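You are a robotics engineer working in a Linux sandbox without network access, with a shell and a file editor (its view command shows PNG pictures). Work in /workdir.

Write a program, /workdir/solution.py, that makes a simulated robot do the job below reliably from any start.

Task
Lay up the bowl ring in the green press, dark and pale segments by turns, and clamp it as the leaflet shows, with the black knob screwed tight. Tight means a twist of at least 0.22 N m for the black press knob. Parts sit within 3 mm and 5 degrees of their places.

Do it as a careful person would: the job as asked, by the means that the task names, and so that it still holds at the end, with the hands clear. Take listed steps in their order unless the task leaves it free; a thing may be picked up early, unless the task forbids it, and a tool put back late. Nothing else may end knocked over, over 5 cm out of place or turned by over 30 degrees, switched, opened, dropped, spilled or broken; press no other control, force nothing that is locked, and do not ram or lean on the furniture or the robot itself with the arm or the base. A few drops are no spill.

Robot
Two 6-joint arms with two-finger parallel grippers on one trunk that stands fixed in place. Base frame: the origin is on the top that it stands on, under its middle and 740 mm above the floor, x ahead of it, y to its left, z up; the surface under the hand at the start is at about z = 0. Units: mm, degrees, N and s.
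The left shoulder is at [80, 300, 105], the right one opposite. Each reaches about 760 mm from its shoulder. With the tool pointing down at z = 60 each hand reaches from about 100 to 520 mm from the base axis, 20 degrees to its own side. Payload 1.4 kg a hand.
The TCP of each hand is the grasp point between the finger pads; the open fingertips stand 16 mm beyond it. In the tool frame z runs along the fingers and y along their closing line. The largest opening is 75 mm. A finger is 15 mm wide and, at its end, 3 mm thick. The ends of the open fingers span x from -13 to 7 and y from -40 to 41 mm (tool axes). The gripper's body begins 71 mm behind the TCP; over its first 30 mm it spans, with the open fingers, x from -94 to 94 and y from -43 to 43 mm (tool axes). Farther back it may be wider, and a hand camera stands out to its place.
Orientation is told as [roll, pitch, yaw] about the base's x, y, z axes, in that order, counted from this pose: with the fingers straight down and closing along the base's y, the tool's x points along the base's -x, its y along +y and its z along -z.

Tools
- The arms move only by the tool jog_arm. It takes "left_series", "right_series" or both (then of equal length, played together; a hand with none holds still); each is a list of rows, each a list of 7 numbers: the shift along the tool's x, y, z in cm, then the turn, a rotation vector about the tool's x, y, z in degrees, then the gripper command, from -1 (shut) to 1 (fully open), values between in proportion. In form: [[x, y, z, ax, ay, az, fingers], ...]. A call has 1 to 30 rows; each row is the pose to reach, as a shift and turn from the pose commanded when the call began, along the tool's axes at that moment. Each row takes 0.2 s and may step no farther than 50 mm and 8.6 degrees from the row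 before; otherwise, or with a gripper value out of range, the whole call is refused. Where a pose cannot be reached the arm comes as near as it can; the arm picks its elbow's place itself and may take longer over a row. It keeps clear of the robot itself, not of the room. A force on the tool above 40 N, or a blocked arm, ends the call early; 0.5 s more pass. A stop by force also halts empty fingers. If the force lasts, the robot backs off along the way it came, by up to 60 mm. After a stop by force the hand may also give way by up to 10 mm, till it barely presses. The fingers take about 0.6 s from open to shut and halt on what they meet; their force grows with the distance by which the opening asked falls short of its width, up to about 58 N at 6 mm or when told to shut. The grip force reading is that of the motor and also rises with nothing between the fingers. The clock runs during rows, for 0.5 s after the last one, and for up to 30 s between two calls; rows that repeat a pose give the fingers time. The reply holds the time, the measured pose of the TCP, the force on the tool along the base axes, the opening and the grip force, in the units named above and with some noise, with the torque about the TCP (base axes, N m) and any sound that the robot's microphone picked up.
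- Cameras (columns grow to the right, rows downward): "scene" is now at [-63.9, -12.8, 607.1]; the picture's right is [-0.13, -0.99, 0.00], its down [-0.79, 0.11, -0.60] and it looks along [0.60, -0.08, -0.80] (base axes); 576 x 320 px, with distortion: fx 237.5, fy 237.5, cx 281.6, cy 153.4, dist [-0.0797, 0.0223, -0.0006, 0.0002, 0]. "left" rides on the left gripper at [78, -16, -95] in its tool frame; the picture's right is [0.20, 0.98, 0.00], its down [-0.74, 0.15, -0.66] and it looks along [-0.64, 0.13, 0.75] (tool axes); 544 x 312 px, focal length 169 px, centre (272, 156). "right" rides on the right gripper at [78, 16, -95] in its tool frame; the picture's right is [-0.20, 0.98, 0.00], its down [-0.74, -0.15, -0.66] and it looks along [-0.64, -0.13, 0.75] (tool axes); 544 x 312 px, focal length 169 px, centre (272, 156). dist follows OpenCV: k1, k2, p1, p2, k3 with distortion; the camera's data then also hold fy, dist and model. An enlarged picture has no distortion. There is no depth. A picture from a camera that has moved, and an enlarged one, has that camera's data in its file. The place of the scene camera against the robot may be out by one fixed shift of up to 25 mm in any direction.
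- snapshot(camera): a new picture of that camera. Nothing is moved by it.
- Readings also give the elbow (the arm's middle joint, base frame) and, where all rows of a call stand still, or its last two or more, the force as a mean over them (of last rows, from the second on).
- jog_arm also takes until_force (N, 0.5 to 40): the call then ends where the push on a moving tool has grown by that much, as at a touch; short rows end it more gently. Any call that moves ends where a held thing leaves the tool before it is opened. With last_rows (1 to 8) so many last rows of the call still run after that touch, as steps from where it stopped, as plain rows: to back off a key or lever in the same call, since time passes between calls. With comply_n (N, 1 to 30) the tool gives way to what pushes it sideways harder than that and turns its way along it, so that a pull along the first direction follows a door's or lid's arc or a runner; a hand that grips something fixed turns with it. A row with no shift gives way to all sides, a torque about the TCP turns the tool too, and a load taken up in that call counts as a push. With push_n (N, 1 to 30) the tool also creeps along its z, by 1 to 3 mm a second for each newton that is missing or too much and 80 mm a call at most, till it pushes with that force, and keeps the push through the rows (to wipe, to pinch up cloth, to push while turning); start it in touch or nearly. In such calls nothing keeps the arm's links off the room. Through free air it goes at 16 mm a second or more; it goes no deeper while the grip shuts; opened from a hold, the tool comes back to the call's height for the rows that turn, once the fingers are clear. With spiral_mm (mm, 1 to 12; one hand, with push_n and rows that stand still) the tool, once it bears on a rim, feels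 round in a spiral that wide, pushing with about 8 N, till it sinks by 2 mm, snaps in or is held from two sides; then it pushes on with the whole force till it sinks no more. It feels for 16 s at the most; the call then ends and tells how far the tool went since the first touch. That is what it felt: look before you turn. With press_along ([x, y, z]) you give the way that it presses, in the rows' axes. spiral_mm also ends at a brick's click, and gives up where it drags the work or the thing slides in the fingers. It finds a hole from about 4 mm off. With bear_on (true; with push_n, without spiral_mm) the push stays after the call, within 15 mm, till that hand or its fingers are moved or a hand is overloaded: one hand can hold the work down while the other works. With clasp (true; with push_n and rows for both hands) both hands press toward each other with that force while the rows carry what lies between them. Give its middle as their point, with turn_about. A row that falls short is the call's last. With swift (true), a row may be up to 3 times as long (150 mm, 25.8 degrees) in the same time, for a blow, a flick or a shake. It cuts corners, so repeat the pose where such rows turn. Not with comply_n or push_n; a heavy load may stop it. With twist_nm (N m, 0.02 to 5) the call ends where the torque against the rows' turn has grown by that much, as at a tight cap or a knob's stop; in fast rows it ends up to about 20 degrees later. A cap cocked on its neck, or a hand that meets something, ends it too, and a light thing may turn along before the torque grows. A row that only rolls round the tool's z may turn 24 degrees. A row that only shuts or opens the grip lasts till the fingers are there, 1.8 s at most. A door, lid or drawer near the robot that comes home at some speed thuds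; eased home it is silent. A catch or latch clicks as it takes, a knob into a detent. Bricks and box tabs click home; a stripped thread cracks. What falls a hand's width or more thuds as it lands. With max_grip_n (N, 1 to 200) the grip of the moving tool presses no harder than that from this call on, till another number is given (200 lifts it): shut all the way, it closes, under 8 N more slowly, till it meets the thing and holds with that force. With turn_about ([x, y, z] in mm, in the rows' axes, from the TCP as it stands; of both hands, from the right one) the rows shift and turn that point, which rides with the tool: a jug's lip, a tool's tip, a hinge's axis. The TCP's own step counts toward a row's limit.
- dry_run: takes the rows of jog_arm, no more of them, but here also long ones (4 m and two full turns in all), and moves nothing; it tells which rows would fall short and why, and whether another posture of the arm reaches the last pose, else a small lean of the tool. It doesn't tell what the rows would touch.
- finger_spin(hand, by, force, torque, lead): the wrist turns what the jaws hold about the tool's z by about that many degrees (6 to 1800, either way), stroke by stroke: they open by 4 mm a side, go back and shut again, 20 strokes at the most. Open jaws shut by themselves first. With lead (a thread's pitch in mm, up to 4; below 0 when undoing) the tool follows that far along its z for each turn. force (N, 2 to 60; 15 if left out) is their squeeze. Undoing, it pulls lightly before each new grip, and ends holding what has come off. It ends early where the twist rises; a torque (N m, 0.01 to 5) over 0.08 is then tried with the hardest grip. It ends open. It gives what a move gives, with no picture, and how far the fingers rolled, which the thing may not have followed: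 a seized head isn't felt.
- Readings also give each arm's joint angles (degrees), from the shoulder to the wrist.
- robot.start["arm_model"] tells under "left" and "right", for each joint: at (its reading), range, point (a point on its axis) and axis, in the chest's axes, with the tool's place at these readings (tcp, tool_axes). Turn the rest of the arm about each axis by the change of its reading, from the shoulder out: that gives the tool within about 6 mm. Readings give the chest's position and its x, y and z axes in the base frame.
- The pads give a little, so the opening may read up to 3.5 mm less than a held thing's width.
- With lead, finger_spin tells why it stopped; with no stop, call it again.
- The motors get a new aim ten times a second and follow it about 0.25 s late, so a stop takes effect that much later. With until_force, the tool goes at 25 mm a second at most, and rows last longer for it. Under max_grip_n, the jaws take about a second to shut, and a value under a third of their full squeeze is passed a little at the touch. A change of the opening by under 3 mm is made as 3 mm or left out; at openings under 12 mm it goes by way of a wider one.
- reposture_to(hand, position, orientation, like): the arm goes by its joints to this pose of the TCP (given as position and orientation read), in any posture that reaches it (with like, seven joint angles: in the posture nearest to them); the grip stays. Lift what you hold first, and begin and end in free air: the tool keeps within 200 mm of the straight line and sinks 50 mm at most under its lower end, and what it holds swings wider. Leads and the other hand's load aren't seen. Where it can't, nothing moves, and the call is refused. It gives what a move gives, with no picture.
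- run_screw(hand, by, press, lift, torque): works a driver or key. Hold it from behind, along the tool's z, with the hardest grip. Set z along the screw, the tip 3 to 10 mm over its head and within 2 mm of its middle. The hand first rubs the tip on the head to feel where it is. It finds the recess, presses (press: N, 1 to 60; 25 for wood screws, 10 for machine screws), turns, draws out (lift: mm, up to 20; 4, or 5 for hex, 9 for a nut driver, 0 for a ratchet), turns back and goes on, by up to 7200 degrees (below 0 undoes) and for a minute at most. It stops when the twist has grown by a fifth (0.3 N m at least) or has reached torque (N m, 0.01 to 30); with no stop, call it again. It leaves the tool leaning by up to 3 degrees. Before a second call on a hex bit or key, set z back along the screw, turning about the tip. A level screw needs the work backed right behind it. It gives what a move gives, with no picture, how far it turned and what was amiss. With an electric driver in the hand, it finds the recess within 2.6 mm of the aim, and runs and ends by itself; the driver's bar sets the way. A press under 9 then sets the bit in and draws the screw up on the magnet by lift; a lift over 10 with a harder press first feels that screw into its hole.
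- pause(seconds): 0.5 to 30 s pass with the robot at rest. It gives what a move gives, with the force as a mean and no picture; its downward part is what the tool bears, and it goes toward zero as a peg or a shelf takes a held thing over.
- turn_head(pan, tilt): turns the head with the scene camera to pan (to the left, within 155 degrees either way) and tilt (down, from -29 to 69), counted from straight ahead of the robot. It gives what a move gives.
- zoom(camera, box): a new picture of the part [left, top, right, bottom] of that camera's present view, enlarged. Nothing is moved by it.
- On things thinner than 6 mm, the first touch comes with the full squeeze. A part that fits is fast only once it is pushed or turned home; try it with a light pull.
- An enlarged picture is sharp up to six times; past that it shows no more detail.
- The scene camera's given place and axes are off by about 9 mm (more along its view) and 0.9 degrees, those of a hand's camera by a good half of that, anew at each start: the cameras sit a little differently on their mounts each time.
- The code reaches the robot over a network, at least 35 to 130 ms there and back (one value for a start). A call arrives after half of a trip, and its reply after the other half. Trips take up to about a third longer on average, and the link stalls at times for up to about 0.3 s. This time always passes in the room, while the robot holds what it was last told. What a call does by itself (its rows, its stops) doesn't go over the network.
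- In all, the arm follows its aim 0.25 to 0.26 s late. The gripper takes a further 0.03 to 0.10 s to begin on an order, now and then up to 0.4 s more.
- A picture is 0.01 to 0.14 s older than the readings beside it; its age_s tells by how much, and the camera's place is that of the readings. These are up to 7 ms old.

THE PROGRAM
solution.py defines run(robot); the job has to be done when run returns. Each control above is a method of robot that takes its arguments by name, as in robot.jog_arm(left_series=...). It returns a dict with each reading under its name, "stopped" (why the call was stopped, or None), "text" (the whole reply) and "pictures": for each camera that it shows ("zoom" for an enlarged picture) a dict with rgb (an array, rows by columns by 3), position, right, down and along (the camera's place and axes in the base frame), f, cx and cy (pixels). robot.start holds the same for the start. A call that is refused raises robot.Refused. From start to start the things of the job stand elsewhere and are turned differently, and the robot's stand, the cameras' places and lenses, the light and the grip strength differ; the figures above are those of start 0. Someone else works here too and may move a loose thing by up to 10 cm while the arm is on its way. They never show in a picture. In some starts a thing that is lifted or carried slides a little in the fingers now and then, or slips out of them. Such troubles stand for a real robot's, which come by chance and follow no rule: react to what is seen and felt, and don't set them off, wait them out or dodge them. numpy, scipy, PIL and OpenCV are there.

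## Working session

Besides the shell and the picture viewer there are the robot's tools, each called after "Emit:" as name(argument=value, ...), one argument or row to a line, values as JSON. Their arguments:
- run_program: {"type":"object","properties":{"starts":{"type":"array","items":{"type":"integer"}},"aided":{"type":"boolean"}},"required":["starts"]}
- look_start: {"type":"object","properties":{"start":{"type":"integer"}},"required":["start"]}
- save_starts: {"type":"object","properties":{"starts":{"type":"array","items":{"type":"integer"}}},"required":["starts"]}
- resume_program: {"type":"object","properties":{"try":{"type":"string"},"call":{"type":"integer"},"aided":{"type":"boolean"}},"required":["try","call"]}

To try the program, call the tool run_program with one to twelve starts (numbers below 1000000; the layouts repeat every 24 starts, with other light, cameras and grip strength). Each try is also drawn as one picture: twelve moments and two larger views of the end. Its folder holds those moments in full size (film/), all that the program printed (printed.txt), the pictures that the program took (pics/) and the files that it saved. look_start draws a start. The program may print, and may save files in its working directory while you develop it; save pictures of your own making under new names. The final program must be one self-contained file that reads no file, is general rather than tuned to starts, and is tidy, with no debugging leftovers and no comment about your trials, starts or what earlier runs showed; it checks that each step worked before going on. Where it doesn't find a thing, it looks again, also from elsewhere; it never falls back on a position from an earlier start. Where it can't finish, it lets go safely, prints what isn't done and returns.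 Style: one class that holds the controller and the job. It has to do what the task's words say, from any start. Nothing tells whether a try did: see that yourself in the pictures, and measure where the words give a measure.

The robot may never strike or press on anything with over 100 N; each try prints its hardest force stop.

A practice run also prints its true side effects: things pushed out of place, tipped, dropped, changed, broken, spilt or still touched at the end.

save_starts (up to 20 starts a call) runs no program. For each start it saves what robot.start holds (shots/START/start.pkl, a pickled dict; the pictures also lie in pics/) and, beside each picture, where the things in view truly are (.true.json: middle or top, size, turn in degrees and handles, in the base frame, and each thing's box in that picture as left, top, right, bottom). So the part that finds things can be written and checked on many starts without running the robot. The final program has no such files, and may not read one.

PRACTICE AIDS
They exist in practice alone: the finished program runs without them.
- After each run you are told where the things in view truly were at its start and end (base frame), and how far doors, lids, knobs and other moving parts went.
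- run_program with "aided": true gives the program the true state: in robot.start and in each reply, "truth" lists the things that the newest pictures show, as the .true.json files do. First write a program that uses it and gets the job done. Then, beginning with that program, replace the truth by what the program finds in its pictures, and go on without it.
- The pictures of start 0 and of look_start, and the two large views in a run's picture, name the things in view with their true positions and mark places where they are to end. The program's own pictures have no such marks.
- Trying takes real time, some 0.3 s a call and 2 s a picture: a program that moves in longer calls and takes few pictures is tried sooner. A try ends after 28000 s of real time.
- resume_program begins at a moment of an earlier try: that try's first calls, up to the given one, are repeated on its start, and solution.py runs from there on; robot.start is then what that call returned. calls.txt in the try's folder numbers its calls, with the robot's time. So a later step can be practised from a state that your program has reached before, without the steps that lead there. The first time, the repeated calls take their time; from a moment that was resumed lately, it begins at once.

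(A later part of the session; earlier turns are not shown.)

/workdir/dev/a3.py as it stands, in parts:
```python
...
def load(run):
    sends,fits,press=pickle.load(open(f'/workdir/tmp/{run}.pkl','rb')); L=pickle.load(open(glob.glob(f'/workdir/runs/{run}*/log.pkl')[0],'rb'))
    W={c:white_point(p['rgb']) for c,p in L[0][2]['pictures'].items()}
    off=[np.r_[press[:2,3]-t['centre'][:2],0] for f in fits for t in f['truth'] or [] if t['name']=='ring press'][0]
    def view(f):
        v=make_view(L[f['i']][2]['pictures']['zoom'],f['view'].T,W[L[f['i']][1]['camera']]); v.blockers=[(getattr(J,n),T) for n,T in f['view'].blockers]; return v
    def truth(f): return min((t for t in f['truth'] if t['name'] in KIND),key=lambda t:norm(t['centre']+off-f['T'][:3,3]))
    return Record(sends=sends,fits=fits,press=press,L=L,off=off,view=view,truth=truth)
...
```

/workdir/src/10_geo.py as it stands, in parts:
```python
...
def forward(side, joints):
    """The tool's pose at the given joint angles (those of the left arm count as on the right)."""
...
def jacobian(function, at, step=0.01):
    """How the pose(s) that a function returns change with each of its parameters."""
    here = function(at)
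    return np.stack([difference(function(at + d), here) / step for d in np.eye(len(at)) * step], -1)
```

```bash
cd /workdir/dev && export OMP_NUM_THREADS=1 && cat > t20.py <<'E'
from dv import *
import glob
np.set_printoptions(precision=2,suppress=True,linewidth=220)
R=[]
for f in sorted(glob.glob('/workdir/tmp/aims_019*.pkl')):
    for d in pickle.load(open(f,'rb')):
        A=np.vstack([d['a0'],d['aims']])
        if d['load']=='plate' and '_follow' in d['caller'] and d['caller'][-3] in('_travel','_glide','_settle'):
            J_=jacobian(lambda q:forward(d['side'],q),d['q'])[2]*57.3/1000
            print(f[-11:-4],d['i'],d['caller'][-4:-2],len(A),'moved',(d['q']-d['q0']).round(0),'res',A[-1]-d['q'],'lever',J_[1:])
E
python t20.py | cut -c1-230
```

```text
_start0 360 ['_take', '_glide'] 5 moved [ 0. -0. -5.  6. -0.  0.] res [-0.08 -2.15 -1.84  0.96  0.01 -0.02] lever [-0.39 -0.26 -0.01  0.03  0.  ]
_start0 361 ['_find_stud', '_travel'] 15 moved [ 33. -22.  14.   9.  -2.   2.] res [ 0.43  0.37  0.54  0.08 -0.07  0.8 ] lever [-0.29 -0.25 -0.    0.03  0.  ]
_start0 364 ['_find_stud', '_glide'] 4 moved [-0. -0.  4. -4.  1.  0.] res [ 0.14 -1.72  0.71 -1.17  1.51 -0.07] lever [-0.3  -0.26 -0.01  0.03  0.  ]
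_start0 373 ['_thread', '_glide'] 7 moved [ -0.  -2.  11. -12.  -1.  -1.] res [-0.34  0.2   0.58 -0.78 -0.61 -0.6 ] lever [-0.3  -0.26 -0.01  0.03 -0.  ]
start12 322 ['_take', '_glide'] 5 moved [ 0. -0. -5.  6. -0.  0.] res [-0.08 -2.06 -1.66  1.26  0.05 -0.07] lever [-0.35 -0.25 -0.    0.04 -0.  ]
start12 323 ['_find_stud', '_travel'] 13 moved [ 41. -24.  11.  13.  -1.  -4.] res [ 0.3   0.05  0.55  0.29  0.1  -0.57] lever [-0.24 -0.25 -0.    0.04 -0.  ]
start12 326 ['_find_stud', '_glide'] 4 moved [-0. -1.  4. -4.  0. -1.] res [-0.51 -1.42  0.38 -0.54  1.03 -0.83] lever [-0.25 -0.26 -0.01  0.04 -0.  ]
start12 340 ['_thread', '_glide'] 7 moved [ -0.  -2.  11. -12.  -0.  -0.] res [-0.37  0.06  0.45 -0.57 -0.68 -0.64] lever [-0.25 -0.26 -0.01  0.04 -0.  ]
start22 381 ['_take', '_glide'] 5 moved [ 0.  1. -7.  4. -0. -0.] res [-0.    1.7  -2.32  1.63  0.03  0.  ] lever [-0.56 -0.33 -0.09  0.   -0.  ]
start22 382 ['_find_stud', '_travel'] 13 moved [ 13. -53.  69. -11.  -2.  -3.] res [ 0.6  -2.19  0.7  -2.19 -0.45 -0.57] lever [-0.37 -0.33 -0.07 -0.   -0.  ]
start22 385 ['_find_stud', '_glide'] 3 moved [ 0.  2.  0. -1.  0.  1.] res [ 0.5   0.48 -0.22 -1.94 -0.18  0.76] lever [-0.37 -0.32 -0.07 -0.   -0.  ]
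start22 747 ['_empty_hand', '_glide'] 5 moved [ 0.  1. -7.  7.  0.  0.] res [-0.09  0.8  -1.7   0.5  -0.07 -0.1 ] lever [-0.37 -0.31 -0.06 -0.   -0.  ]
start22 748 ['_set_down', '_travel'] 12 moved [ 31.   3.  10. -14.  -0.  -0.] res [-0.09  0.77  0.06 -1.63  0.19 -0.92] lever [-0.39 -0.31 -0.06 -0.   -0.  ]
start22 751 ['_set_down', '_travel'] 2 moved [-0.  1.  7. -8.  1.  0.] res [-0.56  0.62 -0.34 -2.41  0.8   0.76] lever [-0.38 -0.3  -0.06  0.   -0.  ]
start22 752 ['_set_down', '_glide'] 4 moved [ 0.  0.  1. -4. -0. -0.] res [-0.11  1.28  0.6  -1.93  0.2   0.01] lever [-0.39 -0.31 -0.07 -0.   -0.  ]
start22 764 ['_take', '_glide'] 5 moved [-0. -1. -4.  6.  0. -0.] res [ 0.06 -2.1  -1.73  0.85 -0.02  0.03] lever [-0.38 -0.27 -0.02  0.06 -0.  ]
start22 765 ['_find_stud', '_travel'] 14 moved [-31.  -3. -13.  16.   0.   0.] res [-0.14  0.55 -1.69  0.7   0.79  0.5 ] lever [-0.37 -0.27 -0.02  0.06 -0.  ]
start22 768 ['_find_stud', '_glide'] 3 moved [ 0. -0.  3. -2. -0.  0.] res [-0.14  0.01 -0.16 -1.68  0.02 -0.02] lever [-0.37 -0.27 -0.02  0.06  0.  ]
start22 791 ['_thread', '_glide'] 6 moved [  0.  -3.  11. -11.  -0.  -0.] res [-0.04  0.41  0.51 -1.   -0.8   0.04] lever [-0.38 -0.28 -0.03  0.06 -0.  ]
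```

```bash
cd /workdir; ls; wc -l src/*.py; cat mk.sh; cat src/10_geo.py src/20_solids.py
```

```text
dev
mk.sh
mont.py
pics
runs
shots
solution.py
src
start0
tmp
tools_view.py
  121 src/10_geo.py
  124 src/20_solids.py
  276 src/30_vision.py
   78 src/40_grips.py
  490 src/50_class.py
  173 src/60_plan.py
  416 src/70_job.py
 1678 total
#!/bin/sh
cat /workdir/src/*.py > /workdir/dev/job.py
"""Lay up a ten-segment bowl ring in its press and clamp it with plate, collar and knob.

Units are mm, degrees, N and s. A pose is a 4 x 4 matrix. The world frame is the base frame as the
scene camera sees it, levelled on the work board; each arm is calibrated against it on the press.
"""
from contextlib import suppress
from itertools import islice
from types import SimpleNamespace as Record

import cv2
import numpy as np
from numpy.linalg import inv, norm, solve
from scipy.spatial import ConvexHull
from scipy.spatial.transform import Rotation

# ---------------------------------------------------------------------------------- rigid motions

X, Y, Z = np.eye(3)
DOWN = np.diag([-1.0, 1.0, -1.0])  # the tool's axes at roll = pitch = yaw = 0


def pose(axes=np.eye(3), at=(0, 0, 0)):
    axes, at = np.asarray(axes), np.asarray(at)
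    T = np.zeros(np.broadcast_shapes(axes.shape[:-2], at.shape[:-1]) + (4, 4))
    T[..., :3, :3], T[..., :3, 3], T[..., 3, 3] = axes, at, 1
    return T


def turn(vector):
    return pose(Rotation.from_rotvec(vector, degrees=True).as_matrix())


def shift(vector):
    return pose(at=vector)


def turn_vector(T):
    return Rotation.from_matrix(T[..., :3, :3]).as_rotvec(degrees=True)


def moved(T, points):
    return points @ np.swapaxes(T[..., :3, :3], -1, -2) + T[..., None, :3, 3]


def difference(A, B):
    """The shift and the turn, both along the world's axes, that lead from pose B to pose A."""
    return np.concatenate([A[..., :3, 3] - B[..., :3, 3], turn_vector(A @ inv(B))], -1)


def nudged(T, step):
    """Pose T after a shift and a turn about its own origin, as `difference` gives them."""
    return pose(turn(step[..., 3:])[..., :3, :3] @ T[..., :3, :3], T[..., :3, 3] + step[..., :3])


def tilt(direction):
    """The angle between a direction and the vertical."""
    return np.degrees(np.arccos(np.clip(direction[..., 2], -1, 1)))


def unit(vector):
    return vector / (norm(vector, axis=-1, keepdims=True) + 1e-12)


def ramp(value, zero, one):
    return np.clip((value - zero) / (one - zero), 0, 1)


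# --------------------------------------------------------------------------------- arm kinematics

SHOULDER = {'left': np.array([60, 300, 105.1]), 'right': np.array([60, -300, 105.1])}
UPPER_ARM, FOREARM, WRIST_LINK, FOREARM_BEND = 264.0, 252.25, 74.0, np.radians(13.76)
WRIST = np.array([-44, 0, -166.3])  # where the last two axes meet, in the tool frame
JOINT_RANGE = np.array([[-100, 100], [-60, 110], [20, 170], [-86, 86.5], [10, 170], [-116, 116]])


def forward(side, joints):
    """The tool's pose at the given joint angles (those of the left arm count as on the right)."""
    a, b, c, d, e, f = np.radians(np.moveaxis(joints, -1, 0))[..., None]
    out, across = np.cos(a) * X + np.sin(a) * Y, np.cos(a) * Y - np.sin(a) * X
    upper, fore, link = (np.sin(t) * out + np.cos(t) * Z for t in (b, b + c - FOREARM_BEND, b + c + d))
    z = np.cos(e) * across + np.sin(e) * link
    x = np.cross(across, link)
    x = np.cos(f) * x + np.sin(f) * np.cross(z, x)
    axes = np.stack([x, np.cross(z, x), z], -1)
    wrist = SHOULDER[side] + 20 * out + UPPER_ARM * upper + FOREARM * fore + WRIST_LINK * link
    return pose(axes, wrist - axes @ WRIST)


def inverse(side, T):
    """The joint angles that give a pose of the tool, whether or not they lie within their ranges."""
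    def dot(u, v):
        return (u * v).sum(-1, keepdims=True)

    x, z = T[..., :3, 0], T[..., :3, 2]
    wrist = T[..., :3, 3] + T[..., :3, :3] @ WRIST - SHOULDER[side]
    a = np.arctan2(wrist[..., 1:2], wrist[..., :1])
    out, across = np.cos(a) * X + np.sin(a) * Y, np.cos(a) * Y - np.sin(a) * X
    pitch = np.arctan2(dot(z, out), z[..., 2:]) % (2 * np.pi)
    link = np.sin(pitch) * out + np.cos(pitch) * Z
    x0 = np.cross(across, link)
    reach, height = dot(wrist - WRIST_LINK * link, out) - 20, (wrist - WRIST_LINK * link)[..., 2:]
    cosine = (reach ** 2 + height ** 2 - UPPER_ARM ** 2 - FOREARM ** 2) / (2 * UPPER_ARM * FOREARM)
    c = np.arccos(np.clip(cosine, -1, 1))
    b = np.arctan2(reach, height) - np.arctan2(FOREARM * np.sin(c), UPPER_ARM + FOREARM * cosine)
    c = c + FOREARM_BEND
    e = np.arccos(np.clip(dot(z, across), -1, 1))
    f = np.arctan2(dot(x, np.cross(z, x0)), dot(x, x0))
    return np.degrees(np.concatenate([a, b, c, pitch - b - c, e, f], -1))


def leeway(joints):
    """How far the joint nearest to the end of its range is from it; negative if out of reach."""
    return np.minimum(joints - JOINT_RANGE[:, 0], JOINT_RANGE[:, 1] - joints).min(-1)


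def jacobian(function, at, step=0.01):
    """How the pose(s) that a function returns change with each of its parameters."""
    here = function(at)
    return np.stack([difference(function(at + d), here) / step for d in np.eye(len(at)) * step], -1)


# ------------------------------------------------------------------------------------ the things

BOARD_SIZE, BOARD_TOP = np.array([340, 700]), 14.0
PRESS_RADIUS, PRESS_FLOOR, RIM_HEIGHT, STEP_HEIGHT = 92.0, 27.5, 5.0, 3.0
STUD_RADIUS, THREAD_TOP, STUD_TOP, THREAD_PITCH = 4.0, 91.5, 100.0, 1.25
RING_RADIUS = 64.0  # from the stud to the middle of a seated segment
HOLE_RADIUS, HUB_RADIUS = 4.2, 17.0


def polygon(radius, count, phase=0.0):
    angles = np.radians(phase + np.arange(count) * 360 / count)
    return radius * np.c_[np.cos(angles), np.sin(angles)]


def prism(outline, bottom, top):
    return np.vstack([np.c_[outline, np.full(len(outline), z)] for z in (bottom, top)])


def cylinder(radius, bottom, top, chamfer=0.0, count=24):
    rings = [prism(polygon(radius, count), bottom + chamfer, top - chamfer)]
    return np.vstack(rings + [prism(polygon(radius - chamfer, count), bottom, top)] * bool(chamfer))


def make_solid(pieces, gap, holes=(), keep=None):
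    """A solid made of convex pieces, with points along its edges and the faces that meet there.

    `holes` are (height, way it faces) of the mouths of its bore; `keep` selects among the edges.
    """
    hulls, edges = [], []
    for number, corners in enumerate(pieces):
        hull = ConvexHull(corners)
        hulls.append(np.unique(hull.equations.round(5), axis=0))
        normals = hull.equations[:, :3]
        for face, k in np.ndindex(hull.neighbors.shape):
            other = hull.neighbors[face, k]
            if other > face and normals[face] @ normals[other] < 0.9999:
                a, b = corners[np.delete(hull.simplices[face], k)]
                count = max(1, round(norm(b - a) / gap))
                edges += [[*(a + (b - a) * (i + 0.5) / count), *unit(b - a), *normals[face], *normals[other], number]
                          for i in range(count)]
    for height, way in holes:
        edges += [[*(HOLE_RADIUS * out), height, -out[1], out[0], 0, 0, 0, way, 0, 0, way, -1]
                  for out in polygon(1, 32)]
    points, along, face_a, face_b, piece = np.split(np.array(edges), [3, 6, 9, 12], axis=1)
    piece = piece[:, 0]
    use = np.ones(len(points), bool) if keep is None else keep(points, along)
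    for number, planes in enumerate(hulls):
        use &= (piece == number) | (piece < 0) | (outside(planes, points - 0.4 * unit(face_a + face_b)) > -0.1)
    sharp = ((face_a * face_b).sum(1) < 0.9) | (piece < 0)
    return Record(pieces=pieces, hulls=hulls, points=points[use], along=along[use], face_a=face_a[use],
                  face_b=face_b[use], piece=piece[use], sharp=sharp[use], radius=norm(points, axis=1).max())


def outside(planes, points):
    """How far points lie outside a convex piece (a lower bound; negative inside)."""
    return (points @ planes[:, :3].T + planes[:, 3]).max(-1)


def make_press(contents=()):
    """The press, with the convex pieces that lie in it. Only its edges round the stud are used."""
    def decagon(apothem):
        return polygon(apothem / np.cos(np.radians(18)), 10, 18)

    def distinct(points, along):
        radius = norm(points[:, :2], axis=1)
        round_the_stud = abs((unit(points[:, :2]) * along[:, :2]).sum(1)) < 0.5
        return (radius < 10) | round_the_stud & (abs(along[:, 2]) < 0.5) & (points[:, 2] > BOARD_TOP + 1)

    inner, outer = decagon(75.7), decagon(83.0)
    rim = [prism([inner[i - 1], inner[i], outer[i], outer[i - 1]], PRESS_FLOOR, PRESS_FLOOR + RIM_HEIGHT)
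           for i in range(10)]
    return make_solid([cylinder(PRESS_RADIUS, BOARD_TOP, PRESS_FLOOR, count=40),
                       prism(decagon(52.3), PRESS_FLOOR, PRESS_FLOOR + STEP_HEIGHT),
                       cylinder(STUD_RADIUS, PRESS_FLOOR + STEP_HEIGHT, THREAD_TOP),
                       cylinder(STUD_RADIUS - 1, THREAD_TOP, STUD_TOP), *rim, *contents], 4, keep=distinct)


def leanings(tilts, count):
    """Level, and each of the tilts toward so many sides."""
    return [np.eye(4)] + [turn(angle * np.r_[way, 0]) for angle in tilts for way in polygon(1, count)]


def spins(span, step):
    return [turn(angle * Z) for angle in np.arange(0, span, step)]


BOARD = make_solid([prism(BOARD_SIZE / 2 * [[1, 1], [-1, 1], [-1, -1], [1, -1]], 0, BOARD_TOP)], 8,
                   keep=lambda points, along: points[:, 2] > BOARD_TOP - 0.1)
PRESS = make_press()
PRESS_BASE = make_solid(PRESS.pieces[:1], 4)

# A segment's x points out of the ring and its y along it. `rests` are the ways a part can lie on
# a level top, `guesses` the attitudes that a picture is searched for.
SEGMENT = make_solid([prism([[10.9, -24], [10.9, 24], [-10.9, 16.95], [-10.9, -16.95]], -10.9, 10.9)], 2)
SEGMENT.rests = [np.eye(4), turn(90 * Y), turn(-90 * Y), turn(90 * X) @ turn(-18 * Z)]
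SEGMENT.guesses = np.array([lean @ spin @ rest for lean in leanings([27], 6) for rest in SEGMENT.rests[:3]
                            for spin in spins(360 if rest[2, 2] > 0.5 else 180, 15)]
                           + [spin @ SEGMENT.rests[3] for spin in spins(360, 15)])
COLLAR = make_solid([cylinder(13, -5, 5, 0.7)], 2, holes=[(5, 1), (-5, -1)])
COLLAR.guesses = np.array(leanings([22, 45, 67, 90], 16))
KNOB = make_solid([cylinder(16.5, -3, 11, 1.2), cylinder(11, -11, -3, 0.5)]
                  + [cylinder(6.5, -3, 11, 1.5, 18) + np.r_[at, 0] for at in polygon(15.5, 6)], 3,
                  holes=[(11, 1), (-11, -1)])
KNOB.guesses = np.array([lean @ spin for lean in leanings([20], 8) + [turn(180 * X)] for spin in spins(60, 15)]
                        + [heading @ turn(angle * X) @ spin for angle in (38, 55, 72, 90, 115)
                           for heading in spins(360, 15) for spin in spins(60, 30)])
PLATE = make_solid([cylinder(78, -12, -4), cylinder(HUB_RADIUS, -4, 12, 0.8, 32)], 3, holes=[(12, 1)])
PLATE.guesses = np.eye(4)[None]
SOLIDS = {'dark': SEGMENT, 'pale': SEGMENT, 'plate': PLATE, 'collar': COLLAR, 'knob': KNOB}
OPAQUE = SOLIDS | {'plate': make_solid(PLATE.pieces[1:], 3)}  # what of each part hides other things
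NAMES = {'dark': 'dark segment', 'pale': 'pale segment', 'plate': 'clear plate', 'collar': 'brass collar',
         'knob': 'black knob'}

# A finger in the tool frame, with its pad at y = 0: (z, x from, x to, thickness) from the tip back.
FINGER_SECTIONS = np.array([[16, -5.5, 6.5, 2], [-20, -37, 6.5, 6], [-45, -62, 7, 15], [-66, -95, 8, 23]])
FINGER = make_solid([np.array([[x, y, z] for z, x0, x1, thick in FINGER_SECTIONS[i:i + 2]
                               for x in (x0, x1) for y in (0, thick)]) for i in range(3)], 4)


def finger_poses(opening):
    """The two fingers in the tool frame; the second is the mirror image of the first."""
    return [mirror @ shift(opening / 2 * Y) for mirror in (np.eye(4), np.diag([1.0, -1, 1, 1]))]
```

```bash
cd /workdir; cat src/30_vision.py
```

```text
# --------------------------------------------------------------------------------------- pictures

GAMMA = 2.2


def chroma(rgb):
    """Per pixel: the log ratios of red to green and of green to blue."""
    level = np.log(cv2.GaussianBlur(rgb.astype(np.float32), (0, 0), 0.9) + 6)
    return level[..., :2] - level[..., 1:]


def white_point(rgb):
    """The chroma that bright grey surfaces have in this camera."""
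    samples = chroma(rgb)[(rgb.mean(2) > 110) & (rgb.max(2) < 245)]
    white = np.zeros(2)
    for width in (0.15, 0.08, 0.05, 0.03, 0.03):
        near = samples[abs(samples - white).max(1) < width]
        white = np.median(near, 0) if len(near) else white
    return white


def camera_pose(picture):
    axes = np.c_[picture['right'], picture['down'], picture['along']]
    return pose(Rotation.from_matrix(axes).as_matrix(), picture['position'])


def make_view(picture, T, white):
    """A picture taken from pose T. `blockers` are the (solid, pose) known to stand in its way."""
    rgb = picture['rgb'].astype(np.float32)
    red, yellow = np.moveaxis(chroma(rgb) - white, -1, 0).astype(np.float32)
    tone = np.log(rgb + 15)
    return Record(T=T, f=picture['f'], centre=np.array([picture['cx'], picture['cy']]) - 0.5, rgb=rgb,
                  size=np.array(rgb.shape[1::-1]), red=red, yellow=yellow, blockers=[], colours={},
                  grey=cv2.GaussianBlur(rgb.mean(2), (0, 0), 0.9), free=np.ones(rgb.shape[:2], np.uint8),
                  light=np.exp(GAMMA * tone), tone=tone - cv2.GaussianBlur(tone, (0, 0), 6))  # without soft shadows


def colour_map(view, kind):
    """How much each pixel has the colour of that kind of thing, from 0 to 1."""
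    if kind not in view.colours:
        view.colours[kind] = colour_rule(view, kind)
    return view.colours[kind]


def colour_rule(view, kind):
    red, yellow = view.red, view.yellow
    warmth, gold = yellow + red, yellow - red
    if kind == 'dark':
        return ramp(warmth, 0.1, 0.25) * ramp(warmth, 1.1, 0.9) * ramp(gold, 0.01, -0.03)
    if kind == 'pale':
        return ramp(warmth, 0.05, 0.1) * ramp(gold, 0, 0.025) * ramp(gold, 0.17, 0.13) * ramp(yellow, 0.33, 0.27)
    if kind == 'collar':
        return ramp(gold, 0.13, 0.2) * ramp(yellow, 0.12, 0.22) * ramp(warmth, 0.05, 0.2)
    if kind == 'knob':
        neutral = ramp(abs(warmth), 0.3, 0.18) * ramp(abs(gold), 0.2, 0.1)
        width = int(20 * view.f * max(-view.T[2, 2], 0.4) / view.T[2, 3]) | 1
        black = neutral * ramp(view.grey, 100, 55)  # a sheen may grey its top, but not its rim and bore
        return np.minimum(cv2.morphologyEx(black, cv2.MORPH_CLOSE, np.ones((width, width))), neutral * ramp(view.grey, 150, 120))
    if kind == 'press':
        return ramp(gold, 0.15, 0.3) * ramp(red, -0.05, -0.15)
    if kind == 'board':
        return ramp(warmth, -0.08, -0.2) * ramp(gold, 0.2, 0.12)
    return ramp(warmth, -0.28, -0.16) * ramp(warmth, 0.08, 0.03) * ramp(gold, 0.15, 0.1)  # it greys the board's blue


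def project(view, points):
    seen = moved(inv(view.T), points)
    return seen[..., :2] / np.maximum(seen[..., 2:], 1) * view.f + view.centre


def point_at(view, pixels, height):
    """The points at a given height that show at the given pixels."""
    rays = (pixels - view.centre) / view.f @ view.T[:3, :2].T + view.T[:3, 2]
    return view.T[:3, 3] + rays * (height - view.T[2, 3]) / np.minimum(rays[..., 2:], -0.02)


def sample(image, pixels):
    pixels = pixels.astype(np.float32)
    return cv2.remap(image, pixels[..., 0], pixels[..., 1], cv2.INTER_LINEAR, borderMode=cv2.BORDER_REPLICATE)


def from_above(view, image, middle, size, cell, height):
    """An image as a map of the level plane at a given height, and the point that each cell shows."""
    x, y = (np.arange(-half, half + 1, cell) for half in np.broadcast_to(size, 2) / 2)
    points = np.stack(np.broadcast_arrays(middle[0] + x[:, None], middle[1] + y, height), -1)
    pixels = project(view, points)
    return sample(image.astype(np.float32), pixels) * ((pixels >= 0) & (pixels < view.size)).all(-1), points


def fill(image, outlines):
    for corners in outlines:
        cv2.fillConvexPoly(image, cv2.convexHull((corners * 8).astype(np.int32)), 1, shift=3)
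    return image


def silhouette(view, things):
    """The pixels that the (solid, pose) cover."""
    return fill(np.zeros(view.size[::-1], np.uint8),
                [project(view, moved(T, corners)) for solid, T in things for corners in solid.pieces])


def hidden(planes, eye, points, swell):
    """Whether a convex piece, grown by `swell`, lies between the eye and each point."""
    start = planes[:, :3] @ eye + planes[:, 3] - swell
    slope = (points - eye) @ planes[:, :3].T
    cross = -start / np.where(slope == 0, 1e-9, slope)
    return np.where(slope < 0, cross, 0).max(1) < np.where(slope < 0, 1, cross).min(1).clip(None, 1)


def visible_edges(view, solid, T):
    """The edge points of a solid that show: their indices, and which of them lie on its outline."""
    eye = moved(inv(T), view.T[None, :3, 3])[0]
    front_a = (solid.face_a * (eye - solid.points)).sum(1) > 0
    front_b = (solid.face_b * (eye - solid.points)).sum(1) > 0
    pixels = project(view, moved(T, solid.points))
    index = np.flatnonzero(((front_a ^ front_b) | front_a & front_b & solid.sharp)
                           & ((pixels > 3) & (pixels < view.size - 4)).all(1))
    for number, planes in enumerate(solid.hulls):
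        index = index[~hidden(planes, eye, solid.points[index], -0.2) | (solid.piece[index] == number)]
    for other, place in view.blockers:
        local = inv(place)
        for planes in other.hulls:
            points = moved(local @ T, solid.points[index])
            index = index[~hidden(planes, moved(local, view.T[None, :3, 3])[0], points, 1.0 if other is FINGER else -0.3)]
    return index, (front_a ^ front_b)[index]


def edge_evidence(view, solid, T, offsets, colour):
    """Look across each visible edge point, at the offsets in pixels, for a matching edge.

    With a colour map it is the outline of that colour that counts, else any sharp change of tone.
    Returns the strength at each offset and how each point moves with the pose.
    """
    index, outline = visible_edges(view, solid, T)
    if colour is not None:
        index = index[outline]
    if len(index) < 8:
        return None
    points = moved(T, solid.points[index])
    pixels = project(view, points)
    along = unit(project(view, points + 0.01 * solid.along[index] @ T[:3, :3].T) - pixels)
    across = along[:, ::-1] * [1, -1]
    seen = moved(inv(view.T), points)
    gain = (np.c_[across, -(across * seen[:, :2]).sum(1) / seen[:, 2]] * view.f / seen[:, 2:]) @ view.T[:3, :3].T
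    outward = np.sign((gain * ((solid.face_a + solid.face_b)[index] @ T[:3, :3].T)).sum(1, keepdims=True) + 1e-9)
    across, gain = across * outward, gain * outward
    line = pixels[:, None] + offsets[:, None] * across[:, None]
    image = colour if colour is not None else view.tone if offsets[-1] > 2.9 else view.light
    profile = sum(sample(image, line + s * along[:, None]) for s in (-1.2, 0, 1.2)) / 3
    if image is view.light:  # blur leaves an edge in its place only in linear light
        profile /= GAMMA * profile.mean(1, keepdims=True)
    slope = np.gradient(profile, offsets, axis=1)
    if colour is None:
        strength = np.clip(norm(slope, axis=2) - 0.015, 0, None) ** 2
        strength /= strength.max(1, keepdims=True) + 0.05 ** 2
    else:
        strength = np.clip(-slope * 3, 0, None)
    return strength, np.c_[gain, np.radians(np.cross(points - T[:3, 3], gain))]


def fit_pose(views, solid, guess, spread, searches, colour=None, axes=np.eye(3), start=None):
    """Move a solid from a guessed pose till its edges lie on those in one picture or several.

    `spread` is the uncertainty of the guess (shift and turn along `axes`), `searches` how many
    pixels each round looks to either side. The result has the pose, its information matrix, the
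    count of visible edge points and the share of them that was found.
    """
    frame = np.kron(np.eye(2), axes)
    prior = frame @ np.diag(1.0 / np.square(spread)) @ frame.T
    fit = Record(T=guess if start is None else start, information=prior, support=0.0, count=0)
    for search in searches:
        step = max(0.5, search / 16)
        offsets = np.arange(-search, search + 0.1, step)
        evidence = list(filter(None, (edge_evidence(view, solid, fit.T, offsets, colour) for view in np.atleast_1d(views))))
        if not evidence:
            return Record(T=fit.T, information=prior, support=0.0, count=0)
        strength, J = map(np.vstack, zip(*evidence))
        pull, change = prior @ difference(guess, fit.T), np.zeros(6)
        for width in np.geomspace(search / 2, max(0.8, step * 1.2), 7):
            vote = strength * np.exp(-0.5 * ((offsets - (J @ change)[:, None]) / width) ** 2) * step
            total = vote.sum(1)
            weighted = J.T * total / (total + 0.35) / max(width, 1) ** 2
            fit.information = weighted @ J + prior
            change = solve(fit.information, weighted @ (vote @ offsets / (total + 1e-9)) + pull)
        fit.T, fit.count, fit.support = nudged(fit.T, change), len(total), np.minimum(total / 0.9, 1).mean()
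    return fit


def fit_held(view, kind, tool, held):
    """Fit a part in the fingers. The pads hold it square and centred, but it may have slid or swung between them."""
    solid, guess, axes = SOLIDS[kind], tool @ held, tool[:3, :3]
    mm, spread, fits = view.f / norm(guess[:3, 3] - view.T[:3, 3]), [5, 1.2, 5, 0.8, 10, 0.8], []
    for x, z, pitch in [(0, 0, 0), (5, 0, 0), (-5, 0, 0), (0, 5, 0), (0, -4, 0), (0, 0, 14), (0, 0, -14)]:
        start = nudged(guess, np.r_[axes @ [x, 0, z], pitch * axes[:, 1]])
        if solid is SEGMENT and not x:
            start = fit_pose(view, solid, guess, spread, [6 * mm, 2 * mm], colour_map(view, kind), axes, start).T
        searches = [search * mm for search in ((1, 0.7) if solid is SEGMENT and not x else (4, 2, 0.8))]
        fits.append(fit_pose(view, solid, guess, spread, searches + [2.5, 2.5], None, axes, start))
        if fits[-1].support > 0.85:
            break
    return max(fits, key=lambda fit: fit.support)


def overlap(view, solid, T, colour):
    """How well a solid covers a patch of its colour: 1 at best, less for gaps in it or spill round it."""
    inside = silhouette(view, [(solid, T)])
    width = int(3 * view.f / norm(T[:3, 3] - view.T[:3, 3])) + 1
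    halo = (cv2.dilate(inside, np.ones((2 * width + 1,) * 2, np.uint8)) - inside) * view.free
    inside = inside * view.free
    return (colour * inside).sum() / (inside.sum() + 2 * (colour * halo).sum() + 1)


def match_guesses(view, solid, near, colour):
    """A solid's guessed attitudes, each at its best place near a point, in order of how well they match.

    The picture is turned into a 64-cell window that faces the point. Each attitude is drawn in 40
    cells, as its area and as its edges in four directions, and slid over that window.
    """
    eye, cell = view.T[:3, 3], solid.radius / 17
    along = unit(near - eye)
    right = unit(np.cross(view.T[:3, 1], along))
    window = Record(T=pose(np.c_[right, np.cross(along, right), along], eye), f=norm(near - eye) / cell,
                    centre=np.array([19.5, 19.5]), size=np.array([99, 99]), blockers=[])
    grid = (np.stack(np.meshgrid(np.arange(192), np.arange(192)), -1) - 95.5) * cell / 3
    pixels = project(view, near + grid @ window.T[:3, :2].T)
    known = sample(view.free, pixels) * ((pixels >= 0) & (pixels < view.size)).all(-1)
    down, across = np.gradient(cv2.GaussianBlur(sample(view.tone, pixels), (0, 0), 0.8), axis=(0, 1))
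    slopes = np.stack([norm(x * down - y * across, axis=2) for x, y in polygon(1, 8)[:4]], -1)
    edges = ramp(slopes.max(2), 0.025, 0.07)[..., None] * (slopes / (slopes.max(2, keepdims=True) + 1e-6)) ** 8
    edges = np.minimum(2.2 * cv2.GaussianBlur(edges * known[..., None], (0, 0), 2.5), 1)
    patch = np.dstack([edges, (2 * sample(colour, pixels) - 1) * known]).reshape(64, 3, 64, 3, 5).mean((1, 3))
    shifts = np.lib.stride_tricks.sliding_window_view(patch.astype(np.float32), (40, 40, 5)).reshape(625, -1)
    poses = shift(near) @ solid.guesses
    drawn = np.zeros((len(poses), 40, 40, 5), np.float32)
    for T, drawing in zip(poses, drawn):
        index = visible_edges(window, solid, T)[0]
        column, row = np.round(project(window, moved(T, solid.points[index]))).astype(int).clip(0, 39).T
        x, y = (solid.along[index] @ T[:3, :3].T @ window.T[:3, :2]).T
        drawing[row, column, np.round(np.arctan2(y, x) * 4 / np.pi).astype(int) % 4] = 1
        drawing /= drawing.sum()
        drawing[..., 4] = fill(np.zeros((40, 40), np.uint8), [project(window, moved(T, piece)) for piece in solid.pieces])
    drawn[..., 4] *= 0.6 / drawn[..., 4].sum((1, 2)).mean()
    scores = drawn.reshape(len(poses), -1) @ shifts.T
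    rows, columns = np.divmod(scores.argmax(1), 25)
    poses[:, :3, 3] += (np.c_[columns, rows] - 12) * cell @ window.T[:3, :2].T
    return poses[np.argsort(-scores.max(1))]


GOOD_MERIT = {'dark': 1.7, 'pale': 1.65, 'plate': 1.45, 'collar': 1.55, 'knob': 1.45}


def is_level(T):
    return abs(T[..., 2, :3]).max(-1) > 0.999


def refit(view, kind, guess, lean=None):
    """Fit a part that lies within a few mm of a guess; its `merit` is about 2 at best."""
    solid, colour = SOLIDS[kind], colour_map(view, kind)
    mm = view.f / norm(guess[:3, 3] - view.T[:3, 3])
    lean = lean or (0.7 if is_level(guess) else 12)
    spread = [8, 8, 5, lean, lean, 12]
    start = fit_pose(view, solid, guess, spread, [max(3, 4 * mm)], colour if solid is SEGMENT else None).T
    fit = fit_pose(view, solid, guess, spread, [max(3, 2.5 * mm), max(2.5, 1.2 * mm), 2.5], start=start)
    fit.overlap = overlap(view, solid, fit.T, colour)
    fit.merit = 0.7 * fit.overlap + 1.3 * fit.support + 0.06 * is_level(fit.T)
    return fit


def best_pose(view, kind, near):
    """The pose that best explains a part seen near a point."""
    poses = match_guesses(view, SOLIDS[kind], near, colour_map(view, kind))
    level = dict.fromkeys([np.flatnonzero(poses[:, 2, 2] > 0.999)[0], *np.flatnonzero(is_level(poses))[:3]])
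    fits = [refit(view, kind, poses[i]) for i in level] + [refit(view, kind, T, 12) for T in poses[:7]]
    return max(fits, key=lambda fit: fit.merit)
```

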